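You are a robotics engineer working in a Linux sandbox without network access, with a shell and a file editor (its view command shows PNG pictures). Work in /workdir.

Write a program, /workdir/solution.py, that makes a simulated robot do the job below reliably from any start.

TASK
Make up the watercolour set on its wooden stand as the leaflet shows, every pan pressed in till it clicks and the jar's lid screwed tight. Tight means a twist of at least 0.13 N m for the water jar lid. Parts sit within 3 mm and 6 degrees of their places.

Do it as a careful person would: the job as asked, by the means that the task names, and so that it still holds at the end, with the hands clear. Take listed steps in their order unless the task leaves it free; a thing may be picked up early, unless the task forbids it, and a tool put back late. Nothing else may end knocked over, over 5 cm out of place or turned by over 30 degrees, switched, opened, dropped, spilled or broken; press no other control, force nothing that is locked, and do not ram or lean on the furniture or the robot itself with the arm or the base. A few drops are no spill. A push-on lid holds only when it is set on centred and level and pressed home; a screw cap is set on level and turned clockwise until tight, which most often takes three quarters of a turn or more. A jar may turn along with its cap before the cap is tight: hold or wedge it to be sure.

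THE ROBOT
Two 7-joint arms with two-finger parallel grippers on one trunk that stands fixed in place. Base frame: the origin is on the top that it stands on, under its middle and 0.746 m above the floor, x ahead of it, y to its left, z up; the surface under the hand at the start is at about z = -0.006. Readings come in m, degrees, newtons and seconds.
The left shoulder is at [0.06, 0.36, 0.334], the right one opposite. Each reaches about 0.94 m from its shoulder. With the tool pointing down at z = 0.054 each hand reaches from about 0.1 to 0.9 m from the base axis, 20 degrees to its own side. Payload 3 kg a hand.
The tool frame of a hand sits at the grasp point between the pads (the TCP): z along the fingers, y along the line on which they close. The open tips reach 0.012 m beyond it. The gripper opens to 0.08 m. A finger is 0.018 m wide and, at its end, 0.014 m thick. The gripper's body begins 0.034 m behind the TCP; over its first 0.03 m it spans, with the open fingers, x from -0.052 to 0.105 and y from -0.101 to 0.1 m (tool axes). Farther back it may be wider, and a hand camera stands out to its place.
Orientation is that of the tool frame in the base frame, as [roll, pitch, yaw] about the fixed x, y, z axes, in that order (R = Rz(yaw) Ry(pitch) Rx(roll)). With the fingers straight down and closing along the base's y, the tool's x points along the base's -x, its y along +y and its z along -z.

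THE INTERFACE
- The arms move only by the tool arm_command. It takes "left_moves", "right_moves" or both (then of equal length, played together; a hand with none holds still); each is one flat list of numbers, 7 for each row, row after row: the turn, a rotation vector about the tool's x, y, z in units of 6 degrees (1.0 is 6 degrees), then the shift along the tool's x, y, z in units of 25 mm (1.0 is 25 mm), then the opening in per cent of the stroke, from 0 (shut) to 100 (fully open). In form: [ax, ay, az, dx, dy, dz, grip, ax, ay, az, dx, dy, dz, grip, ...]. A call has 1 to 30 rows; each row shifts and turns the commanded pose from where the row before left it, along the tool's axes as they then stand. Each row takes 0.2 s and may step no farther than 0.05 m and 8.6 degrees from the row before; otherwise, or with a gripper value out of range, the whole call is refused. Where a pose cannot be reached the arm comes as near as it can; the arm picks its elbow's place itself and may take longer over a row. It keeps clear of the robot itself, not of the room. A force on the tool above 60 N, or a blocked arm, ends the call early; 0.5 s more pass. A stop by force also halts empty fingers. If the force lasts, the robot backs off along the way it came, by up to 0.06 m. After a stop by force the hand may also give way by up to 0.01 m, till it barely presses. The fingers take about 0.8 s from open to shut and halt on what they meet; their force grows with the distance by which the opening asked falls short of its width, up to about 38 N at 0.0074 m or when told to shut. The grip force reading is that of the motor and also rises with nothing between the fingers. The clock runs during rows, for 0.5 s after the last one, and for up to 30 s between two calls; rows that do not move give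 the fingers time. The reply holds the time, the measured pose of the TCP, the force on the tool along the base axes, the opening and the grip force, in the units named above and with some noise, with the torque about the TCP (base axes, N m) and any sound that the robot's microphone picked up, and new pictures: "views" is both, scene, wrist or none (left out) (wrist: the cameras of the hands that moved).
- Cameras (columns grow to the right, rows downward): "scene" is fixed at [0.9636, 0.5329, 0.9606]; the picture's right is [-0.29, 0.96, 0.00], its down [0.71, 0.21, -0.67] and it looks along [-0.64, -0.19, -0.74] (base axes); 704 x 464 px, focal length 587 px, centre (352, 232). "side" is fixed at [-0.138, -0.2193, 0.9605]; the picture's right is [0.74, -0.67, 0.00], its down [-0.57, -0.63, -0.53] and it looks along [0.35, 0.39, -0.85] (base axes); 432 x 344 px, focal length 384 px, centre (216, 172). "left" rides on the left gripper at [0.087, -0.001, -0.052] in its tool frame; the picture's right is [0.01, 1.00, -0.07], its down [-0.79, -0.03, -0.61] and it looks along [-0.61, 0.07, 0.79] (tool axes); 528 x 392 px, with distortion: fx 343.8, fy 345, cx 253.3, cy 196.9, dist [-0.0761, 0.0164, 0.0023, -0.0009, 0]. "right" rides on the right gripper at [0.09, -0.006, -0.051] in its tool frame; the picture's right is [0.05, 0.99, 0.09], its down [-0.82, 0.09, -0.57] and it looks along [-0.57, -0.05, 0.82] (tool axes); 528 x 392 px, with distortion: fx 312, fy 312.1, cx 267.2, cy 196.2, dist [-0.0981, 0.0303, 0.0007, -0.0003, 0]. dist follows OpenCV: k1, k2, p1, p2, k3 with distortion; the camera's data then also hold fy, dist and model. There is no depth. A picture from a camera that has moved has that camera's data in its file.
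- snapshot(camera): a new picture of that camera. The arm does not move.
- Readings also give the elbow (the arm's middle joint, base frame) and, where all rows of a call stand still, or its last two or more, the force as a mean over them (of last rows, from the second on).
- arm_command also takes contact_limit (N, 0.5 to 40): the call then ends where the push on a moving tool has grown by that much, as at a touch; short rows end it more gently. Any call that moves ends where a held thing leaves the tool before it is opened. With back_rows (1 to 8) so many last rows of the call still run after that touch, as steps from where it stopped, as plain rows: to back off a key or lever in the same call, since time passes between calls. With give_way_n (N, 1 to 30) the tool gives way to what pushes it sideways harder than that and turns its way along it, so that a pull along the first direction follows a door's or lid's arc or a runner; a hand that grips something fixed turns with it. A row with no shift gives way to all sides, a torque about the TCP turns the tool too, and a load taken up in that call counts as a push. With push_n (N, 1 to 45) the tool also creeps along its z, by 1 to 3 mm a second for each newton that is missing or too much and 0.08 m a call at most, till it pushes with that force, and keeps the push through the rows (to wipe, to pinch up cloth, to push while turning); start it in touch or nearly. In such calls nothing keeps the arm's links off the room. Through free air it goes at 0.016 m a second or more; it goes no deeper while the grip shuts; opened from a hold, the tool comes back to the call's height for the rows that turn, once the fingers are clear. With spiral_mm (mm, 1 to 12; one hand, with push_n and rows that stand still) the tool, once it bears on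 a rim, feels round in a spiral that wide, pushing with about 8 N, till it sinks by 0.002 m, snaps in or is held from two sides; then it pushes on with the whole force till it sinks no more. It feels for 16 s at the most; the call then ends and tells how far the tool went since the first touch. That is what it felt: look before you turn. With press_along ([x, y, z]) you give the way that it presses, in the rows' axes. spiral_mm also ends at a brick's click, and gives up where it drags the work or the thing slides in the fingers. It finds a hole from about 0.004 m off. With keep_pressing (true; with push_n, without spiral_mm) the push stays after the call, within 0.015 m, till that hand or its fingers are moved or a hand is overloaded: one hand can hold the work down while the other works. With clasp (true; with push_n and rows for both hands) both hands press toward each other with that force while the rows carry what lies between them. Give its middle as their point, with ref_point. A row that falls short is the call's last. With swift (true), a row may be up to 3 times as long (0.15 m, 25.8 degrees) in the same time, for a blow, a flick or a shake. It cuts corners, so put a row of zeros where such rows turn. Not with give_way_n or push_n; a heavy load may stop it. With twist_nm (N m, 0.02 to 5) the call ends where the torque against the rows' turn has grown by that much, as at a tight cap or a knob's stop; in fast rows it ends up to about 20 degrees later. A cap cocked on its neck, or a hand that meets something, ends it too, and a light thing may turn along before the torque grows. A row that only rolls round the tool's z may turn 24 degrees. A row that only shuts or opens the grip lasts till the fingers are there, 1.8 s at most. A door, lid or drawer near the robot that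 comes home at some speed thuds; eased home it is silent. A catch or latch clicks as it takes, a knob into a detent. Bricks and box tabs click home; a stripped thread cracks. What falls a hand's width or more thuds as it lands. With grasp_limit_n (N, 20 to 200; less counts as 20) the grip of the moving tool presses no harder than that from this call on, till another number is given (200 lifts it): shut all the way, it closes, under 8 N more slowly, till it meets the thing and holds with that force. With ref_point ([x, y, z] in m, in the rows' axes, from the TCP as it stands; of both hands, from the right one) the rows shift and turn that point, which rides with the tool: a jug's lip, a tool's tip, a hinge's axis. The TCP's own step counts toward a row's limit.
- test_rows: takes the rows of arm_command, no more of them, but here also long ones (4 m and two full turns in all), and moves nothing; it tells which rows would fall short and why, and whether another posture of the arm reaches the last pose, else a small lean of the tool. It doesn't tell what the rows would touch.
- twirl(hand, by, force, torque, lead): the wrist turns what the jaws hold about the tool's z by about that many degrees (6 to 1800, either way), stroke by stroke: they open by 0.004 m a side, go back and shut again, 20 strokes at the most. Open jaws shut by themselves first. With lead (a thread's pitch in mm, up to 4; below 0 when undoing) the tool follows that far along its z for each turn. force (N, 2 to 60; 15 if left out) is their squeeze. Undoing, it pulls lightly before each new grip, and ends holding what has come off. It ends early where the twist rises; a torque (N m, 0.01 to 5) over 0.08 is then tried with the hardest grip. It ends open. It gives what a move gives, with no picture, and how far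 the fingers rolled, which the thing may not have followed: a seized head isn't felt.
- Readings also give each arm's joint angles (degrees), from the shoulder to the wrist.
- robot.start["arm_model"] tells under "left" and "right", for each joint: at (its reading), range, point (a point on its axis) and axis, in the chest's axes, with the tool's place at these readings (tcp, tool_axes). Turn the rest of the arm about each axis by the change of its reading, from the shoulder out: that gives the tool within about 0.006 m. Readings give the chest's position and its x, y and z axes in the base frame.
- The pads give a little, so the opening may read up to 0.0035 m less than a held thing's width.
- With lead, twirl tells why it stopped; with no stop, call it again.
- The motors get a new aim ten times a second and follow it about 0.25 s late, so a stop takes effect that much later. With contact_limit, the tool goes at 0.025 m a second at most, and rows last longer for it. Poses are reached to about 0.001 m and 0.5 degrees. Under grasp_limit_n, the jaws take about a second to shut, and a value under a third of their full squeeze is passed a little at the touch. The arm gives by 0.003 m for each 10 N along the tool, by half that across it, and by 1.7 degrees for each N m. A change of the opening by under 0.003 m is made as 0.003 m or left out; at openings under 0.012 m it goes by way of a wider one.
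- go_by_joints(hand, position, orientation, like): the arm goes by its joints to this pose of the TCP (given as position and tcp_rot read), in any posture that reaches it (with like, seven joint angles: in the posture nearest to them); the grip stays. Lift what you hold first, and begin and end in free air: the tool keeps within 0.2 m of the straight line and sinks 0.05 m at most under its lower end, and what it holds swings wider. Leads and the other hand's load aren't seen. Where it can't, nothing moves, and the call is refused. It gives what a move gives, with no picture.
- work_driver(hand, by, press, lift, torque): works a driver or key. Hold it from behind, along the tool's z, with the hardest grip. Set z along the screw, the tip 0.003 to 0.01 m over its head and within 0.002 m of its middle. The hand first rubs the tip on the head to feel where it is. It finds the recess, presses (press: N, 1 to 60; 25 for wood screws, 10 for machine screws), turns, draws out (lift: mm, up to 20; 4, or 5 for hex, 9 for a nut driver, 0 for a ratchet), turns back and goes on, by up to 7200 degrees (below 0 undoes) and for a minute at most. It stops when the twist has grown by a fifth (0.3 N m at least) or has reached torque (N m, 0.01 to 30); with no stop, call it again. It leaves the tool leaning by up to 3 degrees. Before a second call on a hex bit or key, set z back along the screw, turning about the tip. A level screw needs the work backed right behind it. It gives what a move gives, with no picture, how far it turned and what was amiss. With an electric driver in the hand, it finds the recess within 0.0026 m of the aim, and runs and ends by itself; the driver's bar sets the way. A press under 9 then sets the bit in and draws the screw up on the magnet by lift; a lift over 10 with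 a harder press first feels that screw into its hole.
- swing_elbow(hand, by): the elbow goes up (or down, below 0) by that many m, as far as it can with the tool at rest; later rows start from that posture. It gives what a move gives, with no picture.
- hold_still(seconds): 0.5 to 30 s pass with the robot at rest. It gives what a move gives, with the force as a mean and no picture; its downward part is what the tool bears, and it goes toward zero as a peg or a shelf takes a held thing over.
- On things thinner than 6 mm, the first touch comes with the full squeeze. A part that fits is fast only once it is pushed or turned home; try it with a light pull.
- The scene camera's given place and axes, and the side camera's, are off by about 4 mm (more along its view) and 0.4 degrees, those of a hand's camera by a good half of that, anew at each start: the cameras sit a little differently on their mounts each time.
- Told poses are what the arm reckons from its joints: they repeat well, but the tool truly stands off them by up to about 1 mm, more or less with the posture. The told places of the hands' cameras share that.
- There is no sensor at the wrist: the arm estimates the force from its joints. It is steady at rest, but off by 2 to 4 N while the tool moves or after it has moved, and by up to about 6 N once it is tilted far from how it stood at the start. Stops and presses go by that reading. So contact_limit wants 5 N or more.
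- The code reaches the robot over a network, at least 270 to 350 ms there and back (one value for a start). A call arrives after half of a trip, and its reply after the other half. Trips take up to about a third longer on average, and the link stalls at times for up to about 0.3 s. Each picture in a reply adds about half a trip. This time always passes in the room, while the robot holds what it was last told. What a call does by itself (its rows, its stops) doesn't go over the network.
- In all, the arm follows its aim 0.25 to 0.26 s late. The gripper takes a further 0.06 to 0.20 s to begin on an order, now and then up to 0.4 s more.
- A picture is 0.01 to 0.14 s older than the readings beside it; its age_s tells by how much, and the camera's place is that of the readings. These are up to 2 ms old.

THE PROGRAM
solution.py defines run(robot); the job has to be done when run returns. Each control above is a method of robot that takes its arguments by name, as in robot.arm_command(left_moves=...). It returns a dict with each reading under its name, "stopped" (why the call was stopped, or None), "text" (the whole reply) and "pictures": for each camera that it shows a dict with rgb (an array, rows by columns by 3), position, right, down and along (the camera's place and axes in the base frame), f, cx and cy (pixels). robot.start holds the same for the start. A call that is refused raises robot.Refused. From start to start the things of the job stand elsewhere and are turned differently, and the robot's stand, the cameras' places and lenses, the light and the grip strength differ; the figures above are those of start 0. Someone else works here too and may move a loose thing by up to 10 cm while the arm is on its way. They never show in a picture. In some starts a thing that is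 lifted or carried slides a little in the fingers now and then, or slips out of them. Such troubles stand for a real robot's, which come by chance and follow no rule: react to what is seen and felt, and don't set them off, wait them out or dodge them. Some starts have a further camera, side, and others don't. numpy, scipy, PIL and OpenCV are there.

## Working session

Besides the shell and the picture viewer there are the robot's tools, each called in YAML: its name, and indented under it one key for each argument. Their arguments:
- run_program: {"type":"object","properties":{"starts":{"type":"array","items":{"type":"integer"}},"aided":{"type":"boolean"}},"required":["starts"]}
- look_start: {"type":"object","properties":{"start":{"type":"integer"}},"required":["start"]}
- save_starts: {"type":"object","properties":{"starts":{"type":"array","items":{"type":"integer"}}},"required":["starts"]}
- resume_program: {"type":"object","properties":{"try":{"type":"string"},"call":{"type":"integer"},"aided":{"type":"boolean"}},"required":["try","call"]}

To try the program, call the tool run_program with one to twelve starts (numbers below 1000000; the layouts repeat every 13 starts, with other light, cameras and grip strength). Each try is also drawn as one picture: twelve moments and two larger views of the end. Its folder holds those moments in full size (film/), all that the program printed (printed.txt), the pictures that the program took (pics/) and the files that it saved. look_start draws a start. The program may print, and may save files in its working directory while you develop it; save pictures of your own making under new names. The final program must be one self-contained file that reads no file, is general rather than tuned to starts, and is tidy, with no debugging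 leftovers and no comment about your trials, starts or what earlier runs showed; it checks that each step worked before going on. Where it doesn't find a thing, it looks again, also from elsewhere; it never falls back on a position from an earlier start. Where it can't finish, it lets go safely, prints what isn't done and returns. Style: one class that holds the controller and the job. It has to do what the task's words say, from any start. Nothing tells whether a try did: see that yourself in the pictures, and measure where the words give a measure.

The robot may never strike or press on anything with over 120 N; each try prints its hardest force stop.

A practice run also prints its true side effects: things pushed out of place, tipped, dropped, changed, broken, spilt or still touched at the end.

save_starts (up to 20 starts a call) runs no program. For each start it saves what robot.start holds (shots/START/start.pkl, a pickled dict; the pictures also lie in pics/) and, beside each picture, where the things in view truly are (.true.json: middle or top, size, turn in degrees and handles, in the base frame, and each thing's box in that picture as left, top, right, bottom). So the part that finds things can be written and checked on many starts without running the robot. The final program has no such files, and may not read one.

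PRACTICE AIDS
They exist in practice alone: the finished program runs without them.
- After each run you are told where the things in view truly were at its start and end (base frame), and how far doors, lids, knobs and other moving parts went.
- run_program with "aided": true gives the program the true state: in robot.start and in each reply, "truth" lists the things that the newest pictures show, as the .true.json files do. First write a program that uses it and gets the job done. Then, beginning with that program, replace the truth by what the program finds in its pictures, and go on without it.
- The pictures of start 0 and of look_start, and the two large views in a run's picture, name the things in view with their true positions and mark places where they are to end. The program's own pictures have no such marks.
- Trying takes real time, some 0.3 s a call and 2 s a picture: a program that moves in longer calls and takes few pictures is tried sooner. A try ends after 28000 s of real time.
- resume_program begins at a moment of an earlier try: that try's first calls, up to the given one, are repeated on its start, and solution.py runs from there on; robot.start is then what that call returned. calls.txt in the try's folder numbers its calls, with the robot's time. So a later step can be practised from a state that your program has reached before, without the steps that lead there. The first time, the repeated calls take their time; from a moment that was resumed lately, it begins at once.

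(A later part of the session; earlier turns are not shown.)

run_program:
  starts: [157,158,159,161,162,163,165,166,167]
  aided: true

```text
start 157: the program ran to its end; ended at 1284 s after 629 calls; force stops 0; side effects: none; picture: runs/020_start157/film.png
truly, at the start (base frame, m): wooden paint stand middle [0.342, -0.155, 0.009], turned -87.0 degrees; mixing dish middle [0.204, -0.336, 0.002], turned 5.0 degrees; mixing dish middle [0.225, -0.42, 0.002], turned -12.0 degrees; square water jar middle [0.269, -0.572, 0.016], turned -54.0 degrees; block eraser middle [0.327, -0.389, 0.001], turned -22.0 degrees; red round brush middle [0.511, -0.479, 0.013], turned -88.0 degrees; blue wash brush middle [0.428, -0.482, 0.013], turned -88.0 degrees; yellow sketching pencil middle [0.469, -0.478, 0.013], turned -88.0 degrees; white paint pan middle [0.293, 0.11, 0.008], turned -63.0 degrees; yellow paint pan middle [0.215, 0.128, 0.008], turned -63.0 degrees; orange paint pan middle [0.326, 0.184, 0.008], turned -63.0 degrees; red paint pan middle [0.247, 0.201, 0.008], turned -63.0 degrees; pink paint pan middle [0.169, 0.219, 0.008], turned -63.0 degrees; green paint pan middle [0.225, 0.247, 0.008], turned -63.0 degrees; blue paint pan middle [0.238, 0.082, 0.008], turned -63.0 degrees; grey paint pan middle [0.27, 0.156, 0.008], turned -63.0 degrees
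truly, at the end (base frame, m): wooden paint stand middle [0.358, -0.151, 0.009], turned -94.0 degrees; mixing dish middle [0.281, -0.268, 0.015], turned 45.0 degrees; mixing dish middle [0.344, -0.272, 0.015], turned 18.0 degrees; square water jar middle [0.416, -0.275, 0.029], turned 87.0 degrees; block eraser middle [0.313, -0.201, 0.014], turned 86.0 degrees; red round brush middle [0.394, -0.095, 0.023], turned -94.0 degrees; blue wash brush middle [0.421, -0.098, 0.023], turned -94.0 degrees; yellow sketching pencil middle [0.448, -0.1, 0.023], turned -94.0 degrees; white paint pan middle [0.355, -0.014, 0.013], turned -94.0 degrees; yellow paint pan middle [0.353, -0.041, 0.013], turned -94.0 degrees; orange paint pan middle [0.351, -0.069, 0.013], turned -94.0 degrees; red paint pan middle [0.349, -0.096, 0.013], turned -94.0 degrees; pink paint pan middle [0.347, -0.124, 0.013], turned -94.0 degrees; green paint pan middle [0.346, -0.151, 0.013], turned -94.0 degrees; blue paint pan middle [0.297, -0.01, 0.013], turned -94.0 degrees; grey paint pan middle [0.295, -0.037, 0.013], turned -94.0 degrees
The watercolour set is made up.

start 158: the program ran to its end; ended at 1392 s after 641 calls; force stops 0; side effects: none; picture: runs/020_start158/film.png
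truly, at the start (base frame, m): wooden paint stand middle [0.282, -0.175, 0.016], turned -87.0 degrees; mixing dish middle [0.186, -0.388, 0.009], turned 3.0 degrees; mixing dish middle [0.228, -0.464, 0.009], turned 6.0 degrees; square water jar middle [0.218, -0.552, 0.023], turned -60.0 degrees; block eraser middle [0.344, -0.386, 0.008], turned 12.0 degrees; red round brush middle [0.515, -0.443, 0.02], turned -61.0 degrees; blue wash brush middle [0.442, -0.484, 0.02], turned -61.0 degrees; yellow sketching pencil middle [0.477, -0.462, 0.02], turned -61.0 degrees; white paint pan middle [0.231, 0.062, 0.014], turned -91.0 degrees; yellow paint pan middle [0.161, 0.121, 0.014], turned -91.0 degrees; grey paint pan middle [0.232, 0.12, 0.014], turned -91.0 degrees; red paint pan middle [0.233, 0.178, 0.014], turned -91.0 degrees; pink paint pan middle [0.163, 0.237, 0.014], turned -91.0 degrees; green paint pan middle [0.234, 0.236, 0.014], turned -91.0 degrees; blue paint pan middle [0.16, 0.063, 0.014], turned -91.0 degrees; teal paint pan middle [0.302, 0.06, 0.014], turned -91.0 degrees
truly, at the end (base frame, m): wooden paint stand middle [0.288, -0.171, 0.016], turned -90.0 degrees; mixing dish middle [0.284, -0.293, 0.022], turned -18.0 degrees; mixing dish middle [0.219, -0.294, 0.022], turned 2.0 degrees; square water jar middle [0.355, -0.293, 0.036], turned 0.0 degrees; block eraser middle [0.246, -0.225, 0.021], turned -90.0 degrees; red round brush middle [0.32, -0.112, 0.031], turned -89.0 degrees; blue wash brush middle [0.348, -0.112, 0.031], turned -90.0 degrees; yellow sketching pencil middle [0.375, -0.112, 0.031], turned -90.0 degrees; white paint pan middle [0.274, -0.033, 0.02], turned -90.0 degrees; yellow paint pan middle [0.274, -0.061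, 0.02], turned 91.0 degrees; grey paint pan middle [0.275, -0.089, 0.02], turned -89.0 degrees; red paint pan middle [0.275, -0.116, 0.02], turned 90.0 degrees; pink paint pan middle [0.275, -0.144, 0.02], turned -90.0 degrees; green paint pan middle [0.275, -0.172, 0.02], turned -89.0 degrees; blue paint pan middle [0.215, -0.034, 0.02], turned -90.0 degrees; teal paint pan middle [0.216, -0.061, 0.02], turned -89.0 degrees
The watercolour set is made up.

start 159: the program ran to its end; ended at 1188 s after 547 calls; force stops 0; side effects: none; picture: runs/020_start159/film.png
truly, at the start (base frame, m): wooden paint stand middle [0.35, -0.157, 0.014], turned -88.0 degrees; mixing dish middle [0.203, -0.392, 0.007], turned 9.0 degrees; mixing dish middle [0.211, -0.472, 0.007], turned 2.0 degrees; square water jar middle [0.136, -0.505, 0.021], turned -90.0 degrees; block eraser middle [0.292, -0.392, 0.006], turned 24.0 degrees; red round brush middle [0.457, -0.474, 0.018], turned -85.0 degrees; blue wash brush middle [0.377, -0.48, 0.018], turned -85.0 degrees; yellow sketching pencil middle [0.417, -0.475, 0.018], turned -85.0 degrees; white paint pan middle [0.273, 0.094, 0.012], turned -76.0 degrees; yellow paint pan middle [0.2, 0.128, 0.012], turned -76.0 degrees; grey paint pan middle [0.26, 0.143, 0.012], turned -76.0 degrees; red paint pan middle [0.248, 0.193, 0.012], turned -76.0 degrees; pink paint pan middle [0.175, 0.227, 0.012], turned -76.0 degrees; green paint pan middle [0.235, 0.242, 0.012], turned -76.0 degrees; blue paint pan middle [0.212, 0.078, 0.012], turned -76.0 degrees; teal paint pan middle [0.333, 0.109, 0.012], turned -76.0 degrees
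truly, at the end (base frame, m): wooden paint stand middle [0.352, -0.157, 0.014], turned -88.0 degrees; mixing dish middle [0.35, -0.274, 0.019], turned 53.0 degrees; mixing dish middle [0.289, -0.275, 0.019], turned 49.0 degrees; square water jar middle [0.419, -0.271, 0.033], turned 92.0 degrees; block eraser middle [0.314, -0.208, 0.018], turned 92.0 degrees; red round brush middle [0.381, -0.099, 0.028], turned -88.0 degrees; blue wash brush middle [0.407, -0.099, 0.028], turned -88.0 degrees; yellow sketching pencil middle [0.433, -0.097, 0.028], turned -88.0 degrees; white paint pan middle [0.335, -0.025, 0.018], turned -88.0 degrees; yellow paint pan middle [0.336, -0.051, 0.018], turned -88.0 degrees; grey paint pan middle [0.337, -0.078, 0.018], turned -88.0 degrees; red paint pan middle [0.338, -0.104, 0.018], turned -88.0 degrees; pink paint pan middle [0.339, -0.131, 0.018], turned -88.0 degrees; green paint pan middle [0.34, -0.158, 0.018], turned -88.0 degrees; blue paint pan middle [0.279, -0.027, 0.018], turned -88.0 degrees; teal paint pan middle [0.28, -0.053, 0.018], turned -89.0 degrees
The watercolour set is made up.

start 161: the program ran to its end; ended at 1122 s after 544 calls; force stops 0; side effects: none; picture: runs/020_start161/film.png
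truly, at the start (base frame, m): wooden paint stand middle [0.243, -0.157, 0.007], turned -92.0 degrees; mixing dish middle [0.235, -0.384, 0.0], turned -1.0 degrees; mixing dish middle [0.16, -0.463, 0.0], turned -9.0 degrees; square water jar middle [0.232, -0.573, 0.014], turned -68.0 degrees; block eraser middle [0.297, -0.431, -0.001], turned -18.0 degrees; red round brush middle [0.575, -0.388, 0.011], turned -80.0 degrees; blue wash brush middle [0.493, -0.402, 0.011], turned -80.0 degrees; yellow sketching pencil middle [0.534, -0.393, 0.011], turned -80.0 degrees; white paint pan middle [0.291, 0.119, 0.006], turned -64.0 degrees; yellow paint pan middle [0.214, 0.137, 0.006], turned -64.0 degrees; grey paint pan middle [0.269, 0.164, 0.006], turned -64.0 degrees; red paint pan middle [0.247, 0.209, 0.006], turned -64.0 degrees; pink paint pan middle [0.169, 0.227, 0.006], turned -64.0 degrees; orange paint pan middle [0.324, 0.191, 0.006], turned -64.0 degrees; blue paint pan middle [0.236, 0.092, 0.006], turned -64.0 degrees; green paint pan middle [0.224, 0.254, 0.006], turned -64.0 degrees
truly, at the end (base frame, m): wooden paint stand middle [0.333, -0.119, 0.007], turned -94.0 degrees; mixing dish middle [0.32, -0.239, 0.013], turned 38.0 degrees; mixing dish middle [0.255, -0.234, 0.013], turned 86.0 degrees; square water jar middle [0.39, -0.244, 0.027], turned -4.0 degrees; block eraser middle [0.288, -0.168, 0.012], turned 86.0 degrees; red round brush middle [0.37, -0.063, 0.022], turned -94.0 degrees; blue wash brush middle [0.396, -0.065, 0.022], turned -94.0 degrees; yellow sketching pencil middle [0.423, -0.066, 0.022], turned -94.0 degrees; white paint pan middle [0.33, 0.018, 0.011], turned -94.0 degrees; yellow paint pan middle [0.328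, -0.01, 0.011], turned -94.0 degrees; grey paint pan middle [0.326, -0.037, 0.011], turned -94.0 degrees; red paint pan middle [0.325, -0.064, 0.011], turned -94.0 degrees; pink paint pan middle [0.323, -0.092, 0.011], turned -94.0 degrees; orange paint pan middle [0.321, -0.119, 0.011], turned -94.0 degrees; blue paint pan middle [0.273, 0.022, 0.011], turned -94.0 degrees; green paint pan middle [0.271, -0.006, 0.011], turned -94.0 degrees
The watercolour set is made up.

start 162: the program ran to its end; ended at 2287 s after 707 calls; force stops 0; side effects: none; picture: runs/020_start162/film.png
truly, at the start (base frame, m): wooden paint stand middle [0.265, 0.2, 0.01], turned -84.0 degrees; mixing dish middle [0.181, -0.022, 0.003], turned -16.0 degrees; mixing dish middle [0.1, -0.091, 0.003], turned 11.0 degrees; square water jar middle [0.182, -0.118, 0.017], turned -52.0 degrees; block eraser middle [0.306, -0.056, 0.002], turned 25.0 degrees; red round brush middle [0.469, -0.077, 0.014], turned -92.0 degrees; blue wash brush middle [0.385, -0.073, 0.014], turned -92.0 degrees; yellow sketching pencil middle [0.427, -0.073, 0.014], turned -92.0 degrees; white paint pan middle [0.238, 0.433, 0.009], turned -81.0 degrees; yellow paint pan middle [0.166, 0.475, 0.009], turned -81.0 degrees; orange paint pan middle [0.293, 0.495, 0.009], turned -81.0 degrees; red paint pan middle [0.221, 0.537, 0.009], turned -81.0 degrees; pink paint pan middle [0.15, 0.579, 0.009], turned -81.0 degrees; green paint pan middle [0.213, 0.588, 0.009], turned -81.0 degrees; blue paint pan middle [0.174, 0.423, 0.009], turned -81.0 degrees; grey paint pan middle [0.23, 0.485, 0.009], turned -81.0 degrees
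truly, at the end (base frame, m): wooden paint stand middle [0.266, 0.2, 0.01], turned -84.0 degrees; mixing dish middle [0.181, -0.022, 0.003], turned -16.0 degrees; mixing dish middle [0.1, -0.091, 0.003], turned 11.0 degrees; square water jar middle [0.182, -0.118, 0.017], turned -52.0 degrees; block eraser middle [0.306, -0.056, 0.002], turned 25.0 degrees; red round brush middle [0.469, -0.077, 0.014], turned -92.0 degrees; blue wash brush middle [0.385, -0.073, 0.014], turned -92.0 degrees; yellow sketching pencil middle [0.427, -0.073, 0.014], turned -92.0 degrees; white paint pan middle [0.238, 0.336, 0.014], turned 96.0 degrees; yellow paint pan middle [0.241, 0.308, 0.014], turned -83.0 degrees; orange paint pan middle [0.244, 0.281, 0.014], turned 96.0 degrees; red paint pan middle [0.247, 0.253, 0.014], turned 96.0 degrees; pink paint pan middle [0.25, 0.225, 0.014], turned 96.0 degrees; green paint pan middle [0.253, 0.198, 0.014], turned -84.0 degrees; blue paint pan middle [0.18, 0.329, 0.014], turned -83.0 degrees; grey paint pan middle [0.228, 0.486, 0.009], turned -80.0 degrees
Stopped, because the grey pan cannot be fitted. Not done: grey pan, pale pink eraser, white dish, white dish, light blue jar, yellow pencil, blue wash brush, red round brush, black lid.

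start 163: the program ran to its end; ended at 1304 s after 609 calls; force stops 0; side effects: none; picture: runs/020_start163/film.png
truly, at the start (base frame, m): wooden paint stand middle [0.308, -0.163, 0.008], turned -97.0 degrees; mixing dish middle [0.184, -0.391, 0.001], turned -2.0 degrees; mixing dish middle [0.228, -0.468, 0.001], turned -2.0 degrees; square water jar middle [0.302, -0.583, 0.015], turned -101.0 degrees; block eraser middle [0.285, -0.393, 0.0], turned 7.0 degrees; red round brush middle [0.461, -0.517, 0.012], turned -98.0 degrees; blue wash brush middle [0.376, -0.505, 0.012], turned -98.0 degrees; yellow sketching pencil middle [0.419, -0.509, 0.012], turned -98.0 degrees; white paint pan middle [0.272, 0.1, 0.007], turned -93.0 degrees; yellow paint pan middle [0.213, 0.155, 0.007], turned -93.0 degrees; grey paint pan middle [0.275, 0.151, 0.007], turned -93.0 degrees; red paint pan middle [0.278, 0.201, 0.007], turned -93.0 degrees; pink paint pan middle [0.219, 0.256, 0.007], turned -93.0 degrees; green paint pan middle [0.281, 0.252, 0.007], turned -93.0 degrees; blue paint pan middle [0.21, 0.104, 0.007], turned -93.0 degrees; teal paint pan middle [0.334, 0.097, 0.007], turned -93.0 degrees
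truly, at the end (base frame, m): wooden paint stand middle [0.312, -0.162, 0.008], turned -99.0 degrees; mixing dish middle [0.287, -0.284, 0.014], turned -42.0 degrees; mixing dish middle [0.222, -0.275, 0.014], turned 102.0 degrees; square water jar middle [0.36, -0.294, 0.028], turned -98.0 degrees; block eraser middle [0.262, -0.209, 0.013], turned 81.0 degrees; red round brush middle [0.354, -0.108, 0.023], turned -99.0 degrees; blue wash brush middle [0.381, -0.112, 0.023], turned -98.0 degrees; yellow sketching pencil middle [0.409, -0.114, 0.023], turned -98.0 degrees; white paint pan middle [0.32, -0.02, 0.012], turned -99.0 degrees; yellow paint pan middle [0.316, -0.048, 0.012], turned -98.0 degrees; grey paint pan middle [0.312, -0.077, 0.012], turned -99.0 degrees; red paint pan middle [0.307, -0.105, 0.012], turned -99.0 degrees; pink paint pan middle [0.303, -0.133, 0.012], turned 81.0 degrees; green paint pan middle [0.299, -0.161, 0.012], turned -99.0 degrees; blue paint pan middle [0.261, -0.012, 0.012], turned -99.0 degrees; teal paint pan middle [0.257, -0.04, 0.012], turned -99.0 degrees
The watercolour set is made up.

start 165: the program ran to its end; ended at 1249 s after 571 calls; force stops 0; side effects: none; picture: runs/020_start165/film.png
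truly, at the start (base frame, m): wooden paint stand middle [0.289, -0.155, 0.008], turned -92.0 degrees; mixing dish middle [0.074, -0.243, 0.001], turned 6.0 degrees; mixing dish middle [0.19, -0.392, 0.001], turned -25.0 degrees; square water jar middle [0.12, -0.468, 0.015], turned -97.0 degrees; block eraser middle [0.263, -0.414, 0.0], turned 7.0 degrees; red round brush middle [0.413, -0.47, 0.012], turned -94.0 degrees; blue wash brush middle [0.329, -0.465, 0.012], turned -94.0 degrees; yellow sketching pencil middle [0.37, -0.465, 0.012], turned -94.0 degrees; white paint pan middle [0.274, 0.113, 0.007], turned -107.0 degrees; yellow paint pan middle [0.223, 0.189, 0.007], turned -107.0 degrees; purple paint pan middle [0.393, 0.26, 0.007], turned -107.0 degrees; red paint pan middle [0.308, 0.225, 0.007], turned -107.0 degrees; pink paint pan middle [0.256, 0.301, 0.007], turned -107.0 degrees; orange paint pan middle [0.36, 0.148, 0.007], turned -107.0 degrees; blue paint pan middle [0.206, 0.133, 0.007], turned -107.0 degrees; teal paint pan middle [0.343, 0.092, 0.007], turned -107.0 degrees
truly, at the end (base frame, m): wooden paint stand middle [0.288, -0.155, 0.008], turned -92.0 degrees; mixing dish middle [0.278, -0.278, 0.014], turned -131.0 degrees; mixing dish middle [0.213, -0.274, 0.014], turned 14.0 degrees; square water jar middle [0.349, -0.28, 0.028], turned 88.0 degrees; block eraser middle [0.244, -0.205, 0.013], turned 88.0 degrees; red round brush middle [0.324, -0.098, 0.023], turned -93.0 degrees; blue wash brush middle [0.351, -0.099, 0.023], turned -92.0 degrees; yellow sketching pencil middle [0.379, -0.101, 0.023], turned -92.0 degrees; white paint pan middle [0.282, -0.016, 0.012], turned -93.0 degrees; yellow paint pan middle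 [0.281, -0.044, 0.012], turned -92.0 degrees; purple paint pan middle [0.279, -0.072, 0.012], turned -93.0 degrees; red paint pan middle [0.278, -0.1, 0.012], turned 88.0 degrees; pink paint pan middle [0.277, -0.128, 0.012], turned 88.0 degrees; orange paint pan middle [0.276, -0.155, 0.012], turned -92.0 degrees; blue paint pan middle [0.223, -0.014, 0.012], turned -92.0 degrees; teal paint pan middle [0.222, -0.041, 0.012], turned -92.0 degrees
The watercolour set is made up.

start 166: the program ran to its end; ended at 1413 s after 653 calls; force stops 0; side effects: none; picture: runs/020_start166/film.png
truly, at the start (base frame, m): wooden paint stand middle [0.28, 0.138, 0.01], turned -96.0 degrees; mixing dish middle [0.099, 0.024, 0.003], turned 12.0 degrees; mixing dish middle [0.308, -0.175, 0.003], turned -11.0 degrees; square water jar middle [0.039, -0.223, 0.017], turned -81.0 degrees; block eraser middle [0.171, -0.14, 0.002], turned -31.0 degrees; red round brush middle [0.477, -0.202, 0.014], turned -93.0 degrees; blue wash brush middle [0.394, -0.197, 0.014], turned -93.0 degrees; yellow sketching pencil middle [0.436, -0.197, 0.014], turned -93.0 degrees; white paint pan middle [0.329, 0.351, 0.009], turned -94.0 degrees; yellow paint pan middle [0.269, 0.407, 0.009], turned -94.0 degrees; grey paint pan middle [0.332, 0.403, 0.009], turned -94.0 degrees; red paint pan middle [0.336, 0.455, 0.009], turned -94.0 degrees; pink paint pan middle [0.276, 0.511, 0.009], turned -94.0 degrees; orange paint pan middle [0.396, 0.399, 0.009], turned -94.0 degrees; blue paint pan middle [0.265, 0.355, 0.009], turned -94.0 degrees; green paint pan middle [0.339, 0.507, 0.009], turned -94.0 degrees
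truly, at the end (base frame, m): wooden paint stand middle [0.281, 0.138, 0.01], turned -96.0 degrees; mixing dish middle [0.198, 0.025, 0.016], turned -26.0 degrees; mixing dish middle [0.262, 0.018, 0.016], turned 0.0 degrees; square water jar middle [0.333, 0.012, 0.03], turned 174.0 degrees; block eraser middle [0.234, 0.09, 0.015], turned -96.0 degrees; red round brush middle [0.32, 0.193, 0.025], turned -96.0 degrees; blue wash brush middle [0.347, 0.19, 0.025], turned -96.0 degrees; yellow sketching pencil middle [0.373, 0.187, 0.025], turned -96.0 degrees; white paint pan middle [0.284, 0.276, 0.014], turned -96.0 degrees; yellow paint pan middle [0.281, 0.248, 0.014], turned -96.0 degrees; grey paint pan middle [0.278, 0.221, 0.014], turned -96.0 degrees; red paint pan middle [0.275, 0.194, 0.014], turned 84.0 degrees; pink paint pan middle [0.272, 0.166, 0.014], turned 84.0 degrees; orange paint pan middle [0.269, 0.139, 0.014], turned -96.0 degrees; blue paint pan middle [0.226, 0.282, 0.014], turned -96.0 degrees; green paint pan middle [0.223, 0.255, 0.014], turned 84.0 degrees
The watercolour set is made up.

start 167: the program ran to its end; ended at 1088 s after 487 calls; force stops 0; side effects: none; picture: runs/020_start167/film.png
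truly, at the start (base frame, m): wooden paint stand middle [0.312, -0.083, 0.01], turned -85.0 degrees; mixing dish middle [0.105, -0.22, 0.004], turned 28.0 degrees; mixing dish middle [0.215, -0.358, 0.004], turned 17.0 degrees; square water jar middle [0.302, -0.496, 0.018], turned -114.0 degrees; block eraser middle [0.309, -0.316, 0.002], turned 13.0 degrees; red round brush middle [0.515, -0.39, 0.015], turned -82.0 degrees; blue wash brush middle [0.432, -0.402, 0.015], turned -82.0 degrees; yellow sketching pencil middle [0.473, -0.394, 0.015], turned -82.0 degrees; white paint pan middle [0.265, 0.17, 0.009], turned -104.0 degrees; yellow paint pan middle [0.212, 0.241, 0.009], turned -104.0 degrees; orange paint pan middle [0.346, 0.209, 0.009], turned -104.0 degrees; red paint pan middle [0.292, 0.28, 0.009], turned -104.0 degrees; pink paint pan middle [0.238, 0.351, 0.009], turned -104.0 degrees; purple paint pan middle [0.372, 0.319, 0.009], turned -104.0 degrees; blue paint pan middle [0.198, 0.187, 0.009], turned -104.0 degrees; grey paint pan middle [0.279, 0.225, 0.009], turned -104.0 degrees
truly, at the end (base frame, m): wooden paint stand middle [0.311, -0.085, 0.01], turned -85.0 degrees; mixing dish middle [0.317, -0.207, 0.016], turned -82.0 degrees; mixing dish middle [0.251, -0.213, 0.016], turned 36.0 degrees; square water jar middle [0.388, -0.2, 0.03], turned -85.0 degrees; block eraser middle [0.274, -0.141, 0.015], turned 95.0 degrees; red round brush middle [0.339, -0.023, 0.025], turned -85.0 degrees; blue wash brush middle [0.366, -0.021, 0.025], turned -85.0 degrees; yellow sketching pencil middle [0.393, -0.018, 0.025], turned -85.0 degrees; white paint pan middle [0.286, 0.052, 0.015], turned -85.0 degrees; yellow paint pan middle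 [0.288, 0.025, 0.015], turned 95.0 degrees; orange paint pan middle [0.291, -0.003, 0.015], turned -84.0 degrees; red paint pan middle [0.293, -0.031, 0.015], turned 95.0 degrees; pink paint pan middle [0.296, -0.059, 0.015], turned -85.0 degrees; purple paint pan middle [0.298, -0.087, 0.015], turned -85.0 degrees; blue paint pan middle [0.227, 0.047, 0.015], turned -85.0 degrees; grey paint pan middle [0.23, 0.019, 0.015], turned -85.0 degrees
The watercolour set is made up.
```

```bash
cd /workdir && python ev.py runs/020_start162 | cut -c1-400; grep -n "found\|TROUBLE\|track grey" runs/020_start162/log.txt | cut -c1-220
```

```text
== runs/020_start162

#64 173s yellow pan l47 g-0.93 i0.78 ok(-0.1,0.1,0.6) click8.
#88 217s green pan l24 g-0.93 i1.72 ok(-0.3,0.1,1.4) click3.
#112 260s white pan l47 g-0.77 i8.93 i1.03 ok(0.5,0.2,0.2) click29
#139 310s orange pan l36 g-0.77 i1.62 ok(0.1,0.4,1.6) click25
#164 360s red pan l36 g-0.77 i0.79 ok(-0.2,0.3,1.8) click22
#189 406s pink pan l36 g-0.77 i2.02 ok(-0.1,0.6,2.0) click9.
#213 452s blue pan l47 t10.5 g-0.93 i17.9 i17.9 i17.9 i17.9 i17.9 i17.9 i17.9 i17.8 ok(-0.2,0.0,2.0) <hand does not get there> <hand does not get there> <hand does not get there> <hand does not get there> click24
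#268 563s grey pan l47 g-0.77 <hand does not get there> i0.1
#287 604s grey pan l47 g-0.77 <hand does not get there> i4.1
#306 641s grey pan l47 g-0.77 <hand does not get there> i2.2
#325 678s purple pan l47 g-0.77 i1.34 ok(0.5,0.1,1.0) click16
#353 732s brown pan l12 VIA g-0.93 i4.38 OFF(123.0,97.4,6.0,0,0,0)
#371 767s brown pan r-12 OFF(123.1,98.0,5.3,0,0,-0) g-0.77 i0.75 ok(-0.2,-0.1,1.1) click15
#399 822s teal pan r24 g-0.77 i1.4 ok(0.1,-0.1,0.9) click15
#426 877s black pan l36 g-0.77 i1.98 ok(0.2,0.0,1.5) click28 <no hand gets at grey pan> found[228, 486, 8] c6#462 <no hand gets at grey pan> found[228, 486, 8] c9#481 <no hand gets at grey pan> <NO VIEW [22.81 293.46 0.] 300 0> found[228, 486, 9] c10#532 <no hand gets at grey pan> <NO VIEW [22.81 293.46 0.] 300 0> found[228, 486, 8] c15#601 <no hand gets at grey pan> found[310, 619, -6] c14F#628 <
59:found yellow pencil [426.54 -71.98  14.07] -92 q 0.96 1. cost 4.31 [4.31]  [96.5   4.72  4.72] 0.
62:found blue wash brush [384.26 -70.71  14.07] -92 q 0.93 1. cost 4.02 [4.02]  [96.5   4.72  4.72] 0.
65:found red round brush [468.22 -74.45  14.07] -92 q 0.91 1. cost 4.82 [4.82]  [96.5   4.72  4.72] 0.
68:found light blue jar [ 181.19 -117.91   17.21] 38 q 0.98 1. cost 1.04 [1.04]  [22.13 22.13 23.6 ] 0.
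71:found white dish [179.61 -21.84   3.05] 31 q 0.82 1. cost 5.65 [5.65 5.65]  [25.28 25.28  9.44] 0.
72:found white dish [ 99.37 -90.26   3.05] 31 q 0.93 1. cost 2.34 [2.34 2.34]  [25.28 25.28  9.44] 0.
75:found pale pink eraser [305.52 -56.73   2.  ] -155 q 0.94 1. cost 3.02 [3.02]  [11.54 27.27  8.39] 0.
78:found black lid [ 249.32 -186.81    0.06] 61 q 0.88 1. cost 3.34 [3.34]  [20.98 20.98  6.45] 0.
86:found yellow pan [166.06 474.65   8.56] -81 q 0.81 1. cost 5.95 [ 5.95 15.5 ]  [11.01 16.78  7.6 ] 0.
87:found green pan [213.23 588.24   8.56] -81 q 0.79 1. cost 6.13 [6.13  inf]  [11.01 16.78  7.6 ] 0.
88:found orange pan [292.96 494.44   8.56] -81 q 0.88 1. cost 4.12 [4.12 6.51]  [11.01 16.78  7.6 ] 0.
89:found red pan [221.28 536.66   8.56] -81 q 0.94 1. cost 3.58 [ 3.58 10.17]  [11.01 16.78  7.6 ] 0.
90:found blue pan [174.01 422.56   8.56] -81 q 0.93 1. cost 3.03 [ 3.03 17.6 ]  [11.01 16.78  7.6 ] 0.
91:found grey pan [229.56 484.63   8.56] -81 q 0.89 1. cost 3.58 [3.58 8.27]  [11.01 16.78  7.6 ] 0.
92:found purple pan [276.47 598.66   8.56] -82 q 0.7 1. cost 9.15 [ 9.15 13.71]  [11.01 16.78  7.6 ] 0.
93:found brown pan [284.95 546.6    8.56] -81 q 0.81 1. cost 5.48 [ 5.48 12.05]  [11.01 16.78  7.6 ] 0.
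94:found teal pan [301.03 442.51   8.56] -81 q 0.84 1. cost 4.53 [4.53  inf]  [11.01 16.78  7.6 ] 0.
95:found black pan [157.63 526.77   8.56] -81 q 0.87 1. cost 4.51 [4.51 6.99]  [11.01 16.78  7.6 ] 0.
98:found white pan [238.09 432.55   8.56] 99 q 1. 1. cost 1.21 [ 1.21 12.46]  [11.01 16.78  7.6 ] 0.
99:found pink pan [150.26 578.23   8.56] 99 q 0.9 1. cost 5.5 [ 5.5  11.41]  [11.01 16.78  7.6 ] 0.
367:TROUBLE the hand does not get there
372:TROUBLE the hand does not get there
377:TROUBLE the hand does not get there
382:TROUBLE the hand does not get there
396:  track grey pan q 1. 1. shown 1. col 0.58 [ 0.4   0.84  1.11  0.    0.   -0.43] [230.45 484.37   9.66]
399:  track grey pan q 0.99 1. shown 1. col 0.64 [ 0.24 -0.32 -1.15  0.    0.    0.13] [230.17 484.09   8.51]
408:TROUBLE the hand does not get there
422:  track grey pan q 0.99 0.99 shown 1. col 0.56 [-0.57 -0.39  0.97  0.    0.    0.08] [230.85 483.62   9.48]
425:  track grey pan q 0.96 1. shown 1. col 0.54 [ 0.04  0.32 -0.31  0.    0.   -0.19] [230.52 483.6    9.17]
434:TROUBLE the hand does not get there
448:  track grey pan q 1. 0.99 shown 1. col 0.65 [2.14 1.95 0.68 0.   0.   0.88] [228.4  485.43   9.85]
451:  track grey pan q 0.98 0.99 shown 1. col 0.61 [-0.07  0.17 -0.78  0.    0.   -0.11] [228.25 485.33   9.07]
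460:TROUBLE the hand does not get there
654:TROUBLE no hand gets at the grey pan
664:found grey pan [228.41 486.38   8.46] -80 q 0.92 1. cost 5.75 [5.75]  [11.01 16.78  7.6 ] 0.
665:TROUBLE no hand gets at the grey pan
685:found grey pan [228.44 486.21   8.04] -80 q 0.92 1. cost 8.67 [8.67]  [11.01 16.78  7.6 ] 0.
686:TROUBLE no hand gets at the grey pan
739:found grey pan [228.34 486.34   8.8 ] -80 q 1. 1. cost 9.91 [9.91]  [11.01 16.78  7.6 ] 0.
740:TROUBLE no hand gets at the grey pan
811:found grey pan [228.15 486.07   8.38] 100 q 0.91 1. cost 14.74 [14.74]  [11.01 16.78  7.6 ] 0.
812:TROUBLE no hand gets at the grey pan
840:found grey pan [310.15 619.45  -5.59] -171 q 0.76 0.99 cost 13.94 [13.94] FALLEN [ 7.34 16.89 11.12] 0.
841:TROUBLE no hand gets at the grey pan
919:TROUBLE the grey pan is not to be seen
```

```bash
cd /workdir && for r in 157 158 159 161 163 165 166 167; do python ev.py runs/020_start$r | grep -E "==|<|OFF|DROP|refused|VIA|found| i[^ ]* i" | grep -v "TWIRL 2.*ok" | cut -c1-250; done; grep -h TWIRL runs/020*/log.txt
```

```text
== runs/020_start157
#147 326s orange pan r0 g-1.01 i5.3 i5.5 i1.3 ok(0.9,0.4,2.2) click19
#201 418s pink pan r-12 g-1.41 i6.11 i2.01 ok(0.3,0.6,1.8) click18
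#302 592s brown pan r12 g-1.01 i3.84 i5.34 i1.54 ok(0.5,0.2,1.9) click21
#417 800s white dish r36 <white dish is no longer there> found[312, -425, 4] c2#429
#467 890s low pencil r0 g-1.77 i-1.4 OFF(2.4,0.9,-0.0,0,0,-0)
#485 923s low pencil r0 OFF(2.7,0.9,-0.0,0,0,-0) g-1.37 i-0.2 OFF(-3.9,0.9,0.0,0,0,-0)
#503 952s low pencil r0 OFF(-4.4,0.8,0.0,0,0,-0) g-1.37 i-0.1 ok(0.9,1.0,0.0)
== runs/020_start158
#195 421s pink pan r-24 VIA g-1.17 i-0.2
#340 688s purple pan l24 g-1.17 refused i1.85 ok(0.0,0.3,1.0) click46
#369 741s black pan r24 VIA g-1.13 i0.75 OFF(66.4,97.4,5.2,0,0,-0)
#388 782s black pan l0 OFF(66.5,97.4,5.1,0,0,-0) g-1.07 i1.1 ok(0.0,0.1,1.3) click16
#415 831s ink eraser l24 g-1.98 i3.11 i6.61 i3.11 i3.01 i3.01 i8.01 i8.01 i2.91 ok(0.6,-1.1,1.6)
== runs/020_start159
== runs/020_start161
 <271 [-41.75 88.05 1.1 0. 0. -1.84]>
#405 772s low pencil r0 g-1.71 i6.87 i6.97 i6.67 i6.67 i6.57 i6.87 i6.87 i6.67 ok(-1.3,0.3,-0.0)
== runs/020_start163
#123 281s white pan r0 g-1.01 i4.56 i5.96 i1.96 ok(-1.3,1.3,-2.1) click47
#154 332s grey pan r0 g-1.01 i4.47 i4.67 i1.37 ok(1.1,0.1,2.2) click28
#283 559s orange pan r12 <orange pan is no longer there> found[275, 162, 7] c4#295
#371 739s black pan r24 g-1.31 i3.28 i6.08 i3.18 ok(-0.1,0.4,2.3) click23
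== runs/020_start165
#446 914s low pencil r0 g-1.67 i-1.3 OFF(2.9,0.4,0.0,0,0,0)
== runs/020_start166
#252 531s green pan l12 VIA g-1.08 i-0.1 OFF(178.0,97.7,6.0,0,0,0)
#270 565s green pan r24 OFF(178.0,97.9,5.4,0,0,0) g-0.95 i1.82 ok(-0.2,-0.2,2.2) click31
#465 934s t blue jar l-32 t36.5 <hand does not get there>
#473 954s t blue jar r47 t36.5 g-2.25 refused i4.98 i3.88 i4.78 i4.38 i4.18 i4.18 i4.38 i4.38 OFF(1.8,0.1,3.5,0,-8,-1)
#510 1033s t blue jar r0 OFF(1.9,0.0,3.0,-0,-8,-2) g-0.77 i0.41 ok(-0.4,-0.1,0.2)
== runs/020_start167
#147 347s pink pan r36 VIA g-1.05 i0.7 OFF(97.0,38.6,4.4,0,0,-0)
#163 377s pink pan r0 OFF(96.5,38.6,4.1,0,0,-0) g-0.85 i-1.3
#259 557s black pan r-24 VIA g-1.05 i-0.5 OFF(68.4,96.9,5.7,-4,-1,1)
#275 587s black pan r12 OFF(68.0,97.6,5.0,0,0,-0) g-1.15 i-0.2
TWIRL 2 6.45 5.72
TWIRL 2 6.91 5.77
TWIRL 2 5.85 5.52
TWIRL 2 6.57 5.69
TWIRL 2 6.7 5.9
TWIRL 2 5.5 5.79
TWIRL 2 6.23 5.73
TWIRL 2 5.76 5.8
```

```bash
cd /workdir && sed -n 318,416p runs/020_start162/log.txt | cut -c1-330
```

```text
  #215 456s/497 arm_c l [237.4 432.4 110.5] [-180.  -47. -171.] F [ 2. -2. -1.] w 36. {'views': 'wrist'} {'head pan, tilt': [22.7, 68.9]}
  track blue pan q 0.93 0.93 shown 1. col 0.44 [-0.29  0.79  1.67  0.    0.    0.21] [174.74 422.97  10.23]
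  #216 458s/498 arm_c l [179.8 424.2  48.5] [ 180.  -47. -171.] F [-0. -1. -1.] w 36.  {'head pan, tilt': [22.7, 68.9]}
  #217 459s/499 arm_c l [180.  424.1  48.8] [ 180.  -47. -171.] F [ 0. -1. -1.] w 36. {'views': 'wrist'} {'head pan, tilt': [22.7, 68.9]}
  track blue pan q 1. 1. shown 1. col 0.41 [-0.16 -0.28 -1.8   0.    0.   -0.27] [174.44 423.08   8.43]
  #218 461s/501 arm_c l [180.4 424.   26.2] [ 180.  -47. -171.] F [ 0. -1. -1.] w 36. {'contact_limit': 9} {'head pan, tilt': [22.7, 68.9]}
  #219 463s/502 arm_c l [180.4 424.1  26.3] [ 180.  -47. -171.] F [ 1. -1. -1.] w 21.1  {'head pan, tilt': [22.7, 68.9]}
  gripped -0.93 [ 0.36 -0.08 -0.06 -0.07 -0.1   0.06] blue pan [ -8.98   0.    16.6  -99.45  99.45 -43.35]
  #220 465s/504 arm_c l [237.4 433.5 110.7] [ 180.  -47. -171.] F [-0. -1. -0.] w 21.1  {'head pan, tilt': [22.7, 68.9]}
  #221 467s/506 go_by l [243.1 336.2 120.4] [ 180.  -47. -174.] F [ 2. -0. -1.] w 21.1 q [ 18.  -4. -16. 163.   5.  68.   4.] dq 3  {'head pan, tilt': [22.7, 68.9]}
  #222 468s/507 arm_c l [243.3 336.3 120.4] [ 180.  -47. -174.] F [ 2. -0. -1.] w 21.1 {'views': 'wrist'} {'head pan, tilt': [22.7, 68.9]}
  stand 0.85 183 [-0.31 -0.26  0.07  0.    0.   -0.01]
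  #223 470s/509 arm_c l [184.6 330.1  51. ] [-179.  -47. -174.] F [ 2. -0. -1.] w 21.1  {'head pan, tilt': [22.7, 68.9]}
  #224 471s/510 arm_c l [185.  330.1  51.2] [-180.  -47. -174.] F [ 2.  0. -2.] w 21.1 {'views': 'wrist'} {'head pan, tilt': [22.7, 68.9]}
  stand 0.89 254 [-0.04  0.09 -0.07  0.    0.   -0.12]
  #225 473s/511 arm_c l [185.5 329.   49.4] [-180.  -47. -174.] F [ 2.  0. -1.] w 21.1 {'contact_limit': 7} {'left hand out of reach, approached as far as the arm can': "row 2 (row 2: the arm would meet the robot's body; short by 0.004 m and 0.0 degrees)", 'head pan, tilt': [22.7, 68.9]}
  #226 477s/515 arm_c l [185.5 329.   49.5] [-180.  -47. -174.] F [ 2. -0. -1.] w 21.1 {'contact_limit': 7} {'head pan, tilt': [22.7, 68.9]}
  INSERT blue pan (0, 0) [-0.16 -1.14 17.96] [ 1.5 -0.1 -1.1]
  #227 478s/516 arm_c l [185.5 329.   49.5] [-180.  -47. -174.] F [ 1. -0. -1.] w 21.1 {'contact_limit': 7} {'left hand out of reach, approached as far as the arm can': "row 1 (row 1: the arm would meet the robot's body; short by 0.003 m and 0.0 degrees)", 'head pan, tilt': [22.7, 68.9]}
  #228 483s/520 arm_c l [185.5 329.   49.5] [-180.  -47. -174.] F [ 1. -0. -1.] w 21.1 {'contact_limit': 7} {'head pan, tilt': [22.7, 68.9]}
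  INSERT blue pan (1, 0) [-0.16 -1.14 17.96] [ 1.2 -0.2 -1.1]
  #229 484s/521 arm_c l [185.5 329.   49.5] [-180.  -47. -174.] F [ 2. -0. -1.] w 21.1 {'contact_limit': 7} {'left hand out of reach, approached as far as the arm can': "row 1 (row 1: the arm would meet the robot's body; short by 0.003 m and 0.0 degrees)", 'head pan, tilt': [22.7, 68.9]}
  #230 488s/524 arm_c l [185.5 329.   49.5] [-180.  -47. -174.] F [ 2. -0. -1.] w 21.1 {'contact_limit': 7} {'head pan, tilt': [22.7, 68.9]}
  INSERT blue pan (-1, 0) [-0.16 -1.14 17.96] [ 1.5 -0.1 -1.2]
  #231 489s/525 arm_c l [185.5 329.   49.5] [-180.  -47. -174.] F [ 1. -0. -1.] w 21.1 {'contact_limit': 7} {'left hand out of reach, approached as far as the arm can': "row 1 (row 1: the arm would meet the robot's body; short by 0.003 m and 0.0 degrees)", 'head pan, tilt': [22.7, 68.9]}
  #232 494s/529 arm_c l [185.5 329.   49.5] [-180.  -47. -174.] F [ 1. -0. -1.] w 21.1 {'contact_limit': 7} {'head pan, tilt': [22.7, 68.9]}
  INSERT blue pan (0, 0.8) [-0.16 -1.14 17.96] [ 1.4 -0.1 -1.2]
  #233 495s/530 arm_c l [185.5 329.   49.5] [-180.  -47. -174.] F [ 1. -0. -1.] w 21.1 {'contact_limit': 7} {'left hand out of reach, approached as far as the arm can': "row 1 (row 1: the arm would meet the robot's body; short by 0.003 m and 0.0 degrees)", 'head pan, tilt': [22.7, 68.9]}
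  #234 499s/533 arm_c l [185.5 329.   49.5] [-180.  -47. -174.] F [ 1. -0. -1.] w 21.1 {'contact_limit': 7} {'head pan, tilt': [22.7, 68.9]}
  INSERT blue pan (0, -0.8) [-0.16 -1.14 17.96] [ 1.4 -0.2 -1.2]
  #235 500s/534 arm_c l [185.5 329.   49.5] [-180.  -47. -174.] F [ 1. -0. -1.] w 21.1 {'contact_limit': 7} {'left hand out of reach, approached as far as the arm can': "row 1 (row 1: the arm would meet the robot's body; short by 0.003 m and 0.0 degrees)", 'head pan, tilt': [22.7, 68.9]}
  #236 505s/538 arm_c l [185.5 329.   49.5] [-180.  -47. -174.] F [ 2. -0. -1.] w 21.1 {'contact_limit': 7} {'head pan, tilt': [22.7, 68.9]}
  INSERT blue pan (2.2, 0) [-0.16 -1.14 17.96] [ 1.5 -0.2 -1.2]
  #237 506s/539 arm_c l [185.5 329.   49.5] [-180.  -47. -174.] F [ 2. -0. -1.] w 21.1 {'contact_limit': 7} {'left hand out of reach, approached as far as the arm can': "row 1 (row 1: the arm would meet the robot's body; short by 0.003 m and 0.0 degrees)", 'head pan, tilt': [22.7, 68.9]}
  #238 510s/542 arm_c l [185.5 329.   49.5] [-180.  -47. -174.] F [ 1. -0. -1.] w 21.1 {'contact_limit': 7} {'head pan, tilt': [22.7, 68.9]}
  INSERT blue pan (-2.2, 0) [-0.16 -1.14 17.96] [ 1.4 -0.2 -1.1]
  #239 511s/543 arm_c l [185.5 329.   49.4] [-180.  -47. -174.] F [ 2. -0. -1.] w 21.1 {'contact_limit': 7} {'left hand out of reach, approached as far as the arm can': "row 1 (row 1: the arm would meet the robot's body; short by 0.003 m and 0.0 degrees)", 'head pan, tilt': [22.7, 68.9]}
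  #240 516s/547 arm_c l [185.5 329.   49.4] [-180.  -47. -174.] F [ 1. -0. -1.] w 21.1 {'contact_limit': 7} {'head pan, tilt': [22.7, 68.9]}
  INSERT blue pan (0, 0) [-0.16 -1.14 17.86] [ 1.3 -0.1 -1. ]
  #241 517s/548 arm_c l [186.4 329.6  49.3] [-180.  -47. -174.] F [ 1. -0. -1.] w 25.  {'head pan, tilt': [22.7, 68.9]}
  #242 518s/548 arm_c l [182.8 302.7  54.1] [-172.  -49. -174.] F [ 2. -1. -1.] w 25.  {'head pan, tilt': [22.7, 68.9]}
  #243 520s/550 arm_c l [182.9 302.8  54. ] [-172.  -49. -174.] F [ 2. -1. -1.] w 49.1 {'views': 'wrist'} {'head pan, tilt': [22.7, 68.9]}
  #244 522s/551 arm_c l [239.9 321.4 116. ] [-172.  -49. -174.] F [ 1. -0. -1.] w 49.1  {'head pan, tilt': [22.7, 68.9]}
  #245 523s/551 arm_c l [240.  321.3 115.7] [-172.  -49. -174.] F [ 1. -0. -1.] w 49.1 {'views': 'wrist'} {'head pan, tilt': [22.7, 68.9]}
  stand 0.92 293 [-0.23  0.15  0.12  0.    0.    0.03]
  track blue pan q 0.87 1. shown 0.71 col 0.72 [-0.2   0.04  2.    0.    0.    0.14] [179.73 329.88  15.79]
  SEAT blue pan True [-0.2   0.04  2.    0.    0.    0.14]
  #246 525s/553 go_by l [234.4 370.4 121.2] [-180.  -53. -144.] F [ 2. -0. -1.] w 49.1 q [  5.  -2. -23. 163.  15.  71.   7.] dq 2  {'head pan, tilt': [22.7, 68.9]}
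  #247 526s/554 arm_c l [197.1 341.6  75.5] [ 180.  -53. -144.] F [ 2. -0. -1.] w 0.  {'left hand out of reach, approached as far as the arm can': "row 4 (row 4: the arm would meet the robot's body; short by 0.007 m and 0.0 degrees)", 'head pan, tilt': [22.7, 68.9]}
TROUBLE the hand does not get there
  #248 527s/554 arm_c l [197.2 341.7  75.7] [ 180.  -53. -143.] F [ 2. -0. -1.] w 0.  {'head pan, tilt': [22.7, 68.9]}
  #249 530s/555 arm_c l [248.4 380.6 153.7] [-180.  -53. -144.] F [ 1.  0. -0.] w 0.  {'head pan, tilt': [22.7, 68.9]}
  #250 531s/556 go_by l [240.1 336.6 121.8] [ 180.  -47. -174.] F [ 0.  0. -2.] w 0. q [ 14.  -5. -12. 164.   5.  68.   4.] dq 1  {'head pan, tilt': [22.7, 68.9]}
  #251 533s/558 arm_c l [182.4 329.6  50.4] [-180.  -47. -174.] F [ 1. -0.  0.] w 0.  {'left hand out of reach, approached as far as the arm can': "row 6 (row 6: the arm would meet the robot's body; short by 0.007 m and 0.0 degrees)", 'head pan, tilt': [22.7, 68.9]}
TROUBLE the hand does not get there
  #252 534s/558 arm_c l [182.2 329.5  50.4] [-180.  -47. -174.] F [1. 0. 0.] w 0.  {'head pan, tilt': [22.7, 68.9]}
  #253 536s/559 arm_c l [239.7 336.4 129.9] [ 180.  -47. -174.] F [ 0. -0.  0.] w 0.  {'head pan, tilt': [22.7, 68.9]}
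  #254 538s/561 go_by l [235.5 304.9 122.1] [180. -47. 157.] F [-1. -1. -0.] w 0. q [ 14.  -4.   6. 163.  -2.  68.  -2.] dq 2  {'head pan, tilt': [22.7, 68.9]}
  #255 540s/562 arm_c l [182.  329.   49.8] [-180.  -47.  156.] F [ 0.  0. -1.] w 0.  {'left hand out of reach, approached as far as the arm can': "row 6 (row 6: the arm would meet the robot's body; short by 0.007 m and 0.0 degrees)", 'head pan, tilt': [22.7, 68.9]}
TROUBLE the hand does not get there
  #256 541s/563 arm_c l [182. 329.  50.] [-180.  -47.  156.] F [-0. -0. -1.] w 0.  {'head pan, tilt': [22.7, 68.9]}
  #257 543s/564 arm_c l [235.3 304.7 129.6] [-180.  -47.  156.] F [-2.  0. -1.] w 0.  {'head pan, tilt': [22.7, 68.9]}
  #258 545s/565 go_by l [216.1 280.1 121.8] [-180.  -47.  126.] F [-2. -1.  0.] w 0. q [  0.  -9.  40. 166.  -7.  66. -11.] dq 1  {'head pan, tilt': [22.7, 68.9]}
  #259 547s/566 arm_c l [181.3 327.9  50.6] [-180.  -47.  126.] F [-2.  0. -0.] w 0.  {'left hand out of reach, approached as far as the arm can': "row 6 (row 6: the arm would meet the robot's body; short by 0.007 m and 0.0 degrees)", 'head pan, tilt': [22.7, 68.9]}
TROUBLE the hand does not get there
  #260 548s/567 arm_c l [181.2 328.   50.4] [-180.  -47.  126.] F [-2.  0. -0.] w 0.  {'head pan, tilt': [22.7, 68.9]}
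  #261 550s/568 arm_c l [215.7 280.7 129.9] [-180.  -47.  126.] F [-1. -1. -1.] w 0.  {'head pan, tilt': [22.7, 68.9]}
  #262 554s/570 go_by l [234.6 369.6 121.4] [-180.  -53. -144.] F [ 2. -1. -0.] w 0. q [  3.  -2. -21. 163.  15.  71.   7.] dq 4  {'head pan, tilt': [22.7, 68.9]}
  #263 556s/571 arm_c l [182.1 332.1  42.8] [-180.  -53. -144.] F [ 1. -1.  0.] w 0.  {'head pan, tilt': [22.7, 68.9]}
  #264 558s/573 arm_c l [184.3 332.8  37. ] [ 180.  -53. -144.] F [ 2. -1. 14.] w 0.  {'head pan, tilt': [22.7, 68.9]}
  #265 559s/574 arm_c l [184.6 332.3  36. ] [ 180.  -53. -144.] F [ 2. -1. 25.] w 0.  {'head pan, tilt': [22.7, 68.9], 'heard': 'snap'}
  PRESSED blue pan True [ 1.6 -1.1 24.7] [ 1.69  0.27 -1.5 ] 53.
  #266 560s/575 arm_c l [182.7 331.5  38.9] [ 180.  -53. -144.] F [ 2. -2. -0.] w 0.  {'head pan, tilt': [22.7, 68.9]}
  #267 562s/576 arm_c l [182.5 331.7  57.8] [ 180.  -53. -144.] F [ 2. -0. -1.] w 0.  {'head pan, tilt': [22.7, 68.9]}
  #268 563s/577 arm_c l [233.8 370.2 121.4] [ 180.  -53. -144.] F [ 1. -1. -1.] w 0.  {'head pan, tilt': [22.7, 68.9]}
PLAN grey pan left 180 0 lean 47 tips 6.5 0 cost 2.68 10.3 None [-90.   3.  25. 158.  26.  63.  13.] [ 30.  -6.  31. 168. -16.  63. -11.]
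  #269 567s/580 go_by l [218.9 547.5 106.8] [-180.  -47.  -80.] F [ 0. -2. -1.] w 0. q [-82.   3.  16. 158.  26.  63.  13.] dq 8  {'head pan, tilt': [22.7, 68.9]}
  #270 569s/581 arm_c l [218.7 548.1 106.7] [-180.  -47.  -81.] F [ 1. -2. -0.] w 47.3 {'views': 'wrist'} {'head pan, tilt': [22.7, 68.9]}
  track grey pan q 1. 1. shown 1. col 0.58 [ 0.4   0.84  1.11  0.    0.   -0.43] [230.45 484.37   9.66]
  #271 571s/582 arm_c l [229.3 489.7  43.8] [180. -47. -81.] F [ 4. -1. -0.] w 47.3  {'head pan, tilt': [22.7, 68.9]}
  #272 572s/583 arm_c l [229.3 490.   44. ] [180. -47. -81.] F [ 4. -1. -0.] w 47.3 {'views': 'wrist'} {'head pan, tilt': [22.7, 68.9]}
  track grey pan q 0.99 1. shown 1. col 0.64 [ 0.24 -0.32 -1.15  0.    0.    0.13] [230.17 484.09   8.51]
  #273 574s/584 arm_c l [229.5 489.8  22.3] [180. -47. -81.] F [ 3. -1. -0.] w 47.3 {'contact_limit': 9} {'head pan, tilt': [22.7, 68.9]}
  #274 576s/586 arm_c l [229.5 489.8  22.4] [180. -47. -81.] F [ 3. -2.  0.] w 32.8  {'head pan, tilt': [22.7, 68.9]}
  gripped -0.77 [-0.    0.25 -0.14  0.2  -0.1  -0.1 ] grey pan [ -6.26   0.    13.66   0.   132.9    0.  ]
  #275 578s/589 arm_c l [219.5 547.6 106.7] [180. -47. -81.] F [ 1. -2. -0.] w 32.8  {'head pan, tilt': [22.7, 68.9]}
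  #276 583s/593 go_by l [189.6 237.6 111.7] [-180.  -47.   96.] F [-3. -1. -1.] w 32.8 q [ 28.  -6.  33. 167. -16.  63. -11.] dq 2  {'head pan, tilt': [22.7, 68.9]}
  #277 584s/594 arm_c l [189.6 237.7 111.7] [-180.  -47.   96.] F [-3. -1. -1.] w 32.8 {'views': 'wrist'} {'head pan, tilt': [22.7, 68.9]}
  stand 0.78 149 [0.56 0.03 0.36 0.   0.   0.14]
  #278 586s/596 arm_c l [184.6 287.1  57.2] [-180.  -47.   96.] F [-4. -1. -1.] w 32.8  {'left hand out of reach, approached as far as the arm can': "row 6 (row 6: the arm would meet the robot's body; short by 0.013 m and 0.0 degrees)", 'head pan, tilt': [22.7, 68.9]}
TROUBLE the hand does not get there
  #279 587s/597 arm_c l [184.8 286.9  57.3] [-180.  -47.   96.] F [-4. -1. -1.] w 32.8  {'head pan, tilt': [22.7, 68.9]}
  #280 589s/599 arm_c l [190.6 228.3 121.9] [180. -47.  96.] F [-3. -1. -0.] w 32.8  {'head pan, tilt': [22.7, 68.9]}
  #281 593s/603 go_by l [218.5 547.9 106.6] [-180.  -47.  -81.] F [ 4. -2. -1.] w 32.8 q [-83.   3.  17. 158.  26.  64.  12.] dq 8  {'head pan, tilt': [22.7, 68.9]}
  #282 596s/605 arm_c l [229.7 490.2  42.2] [180. -47. -81.] F [ 2. -1. -1.] w 32.8  {'head pan, tilt': [22.7, 68.9]}
  #283 597s/606 arm_c l [228.9 489.7  30.7] [-180.  -47.  -81.] F [ 2. -2. -1.] w 32.8 {'contact_limit': 7} {'head pan, tilt': [22.7, 68.9]}
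  #284 600s/609 arm_c l [230.1 490.   22.5] [179. -47. -81.] F [ 2. -1. -0.] w 32.8 {'contact_limit': 7} {'stopped': "stopped in row 10 (left hand): the force on the tool changed by as much as was asked; the commanded pose now lies on the row's line, as far along as the tool got", 'head pan, tilt': [22.7, 68.9]}
  INSERT grey pan (0, 0) [0.6 0.2 0.1] [ 1.6 -1.3 -0.5]
  #285 601s/610 arm_c l [230.1 490.   22.4] [179. -47. -81.] F [ 2. -2. -1.] w 37.6  {'head pan, tilt': [22.7, 68.9]}
```

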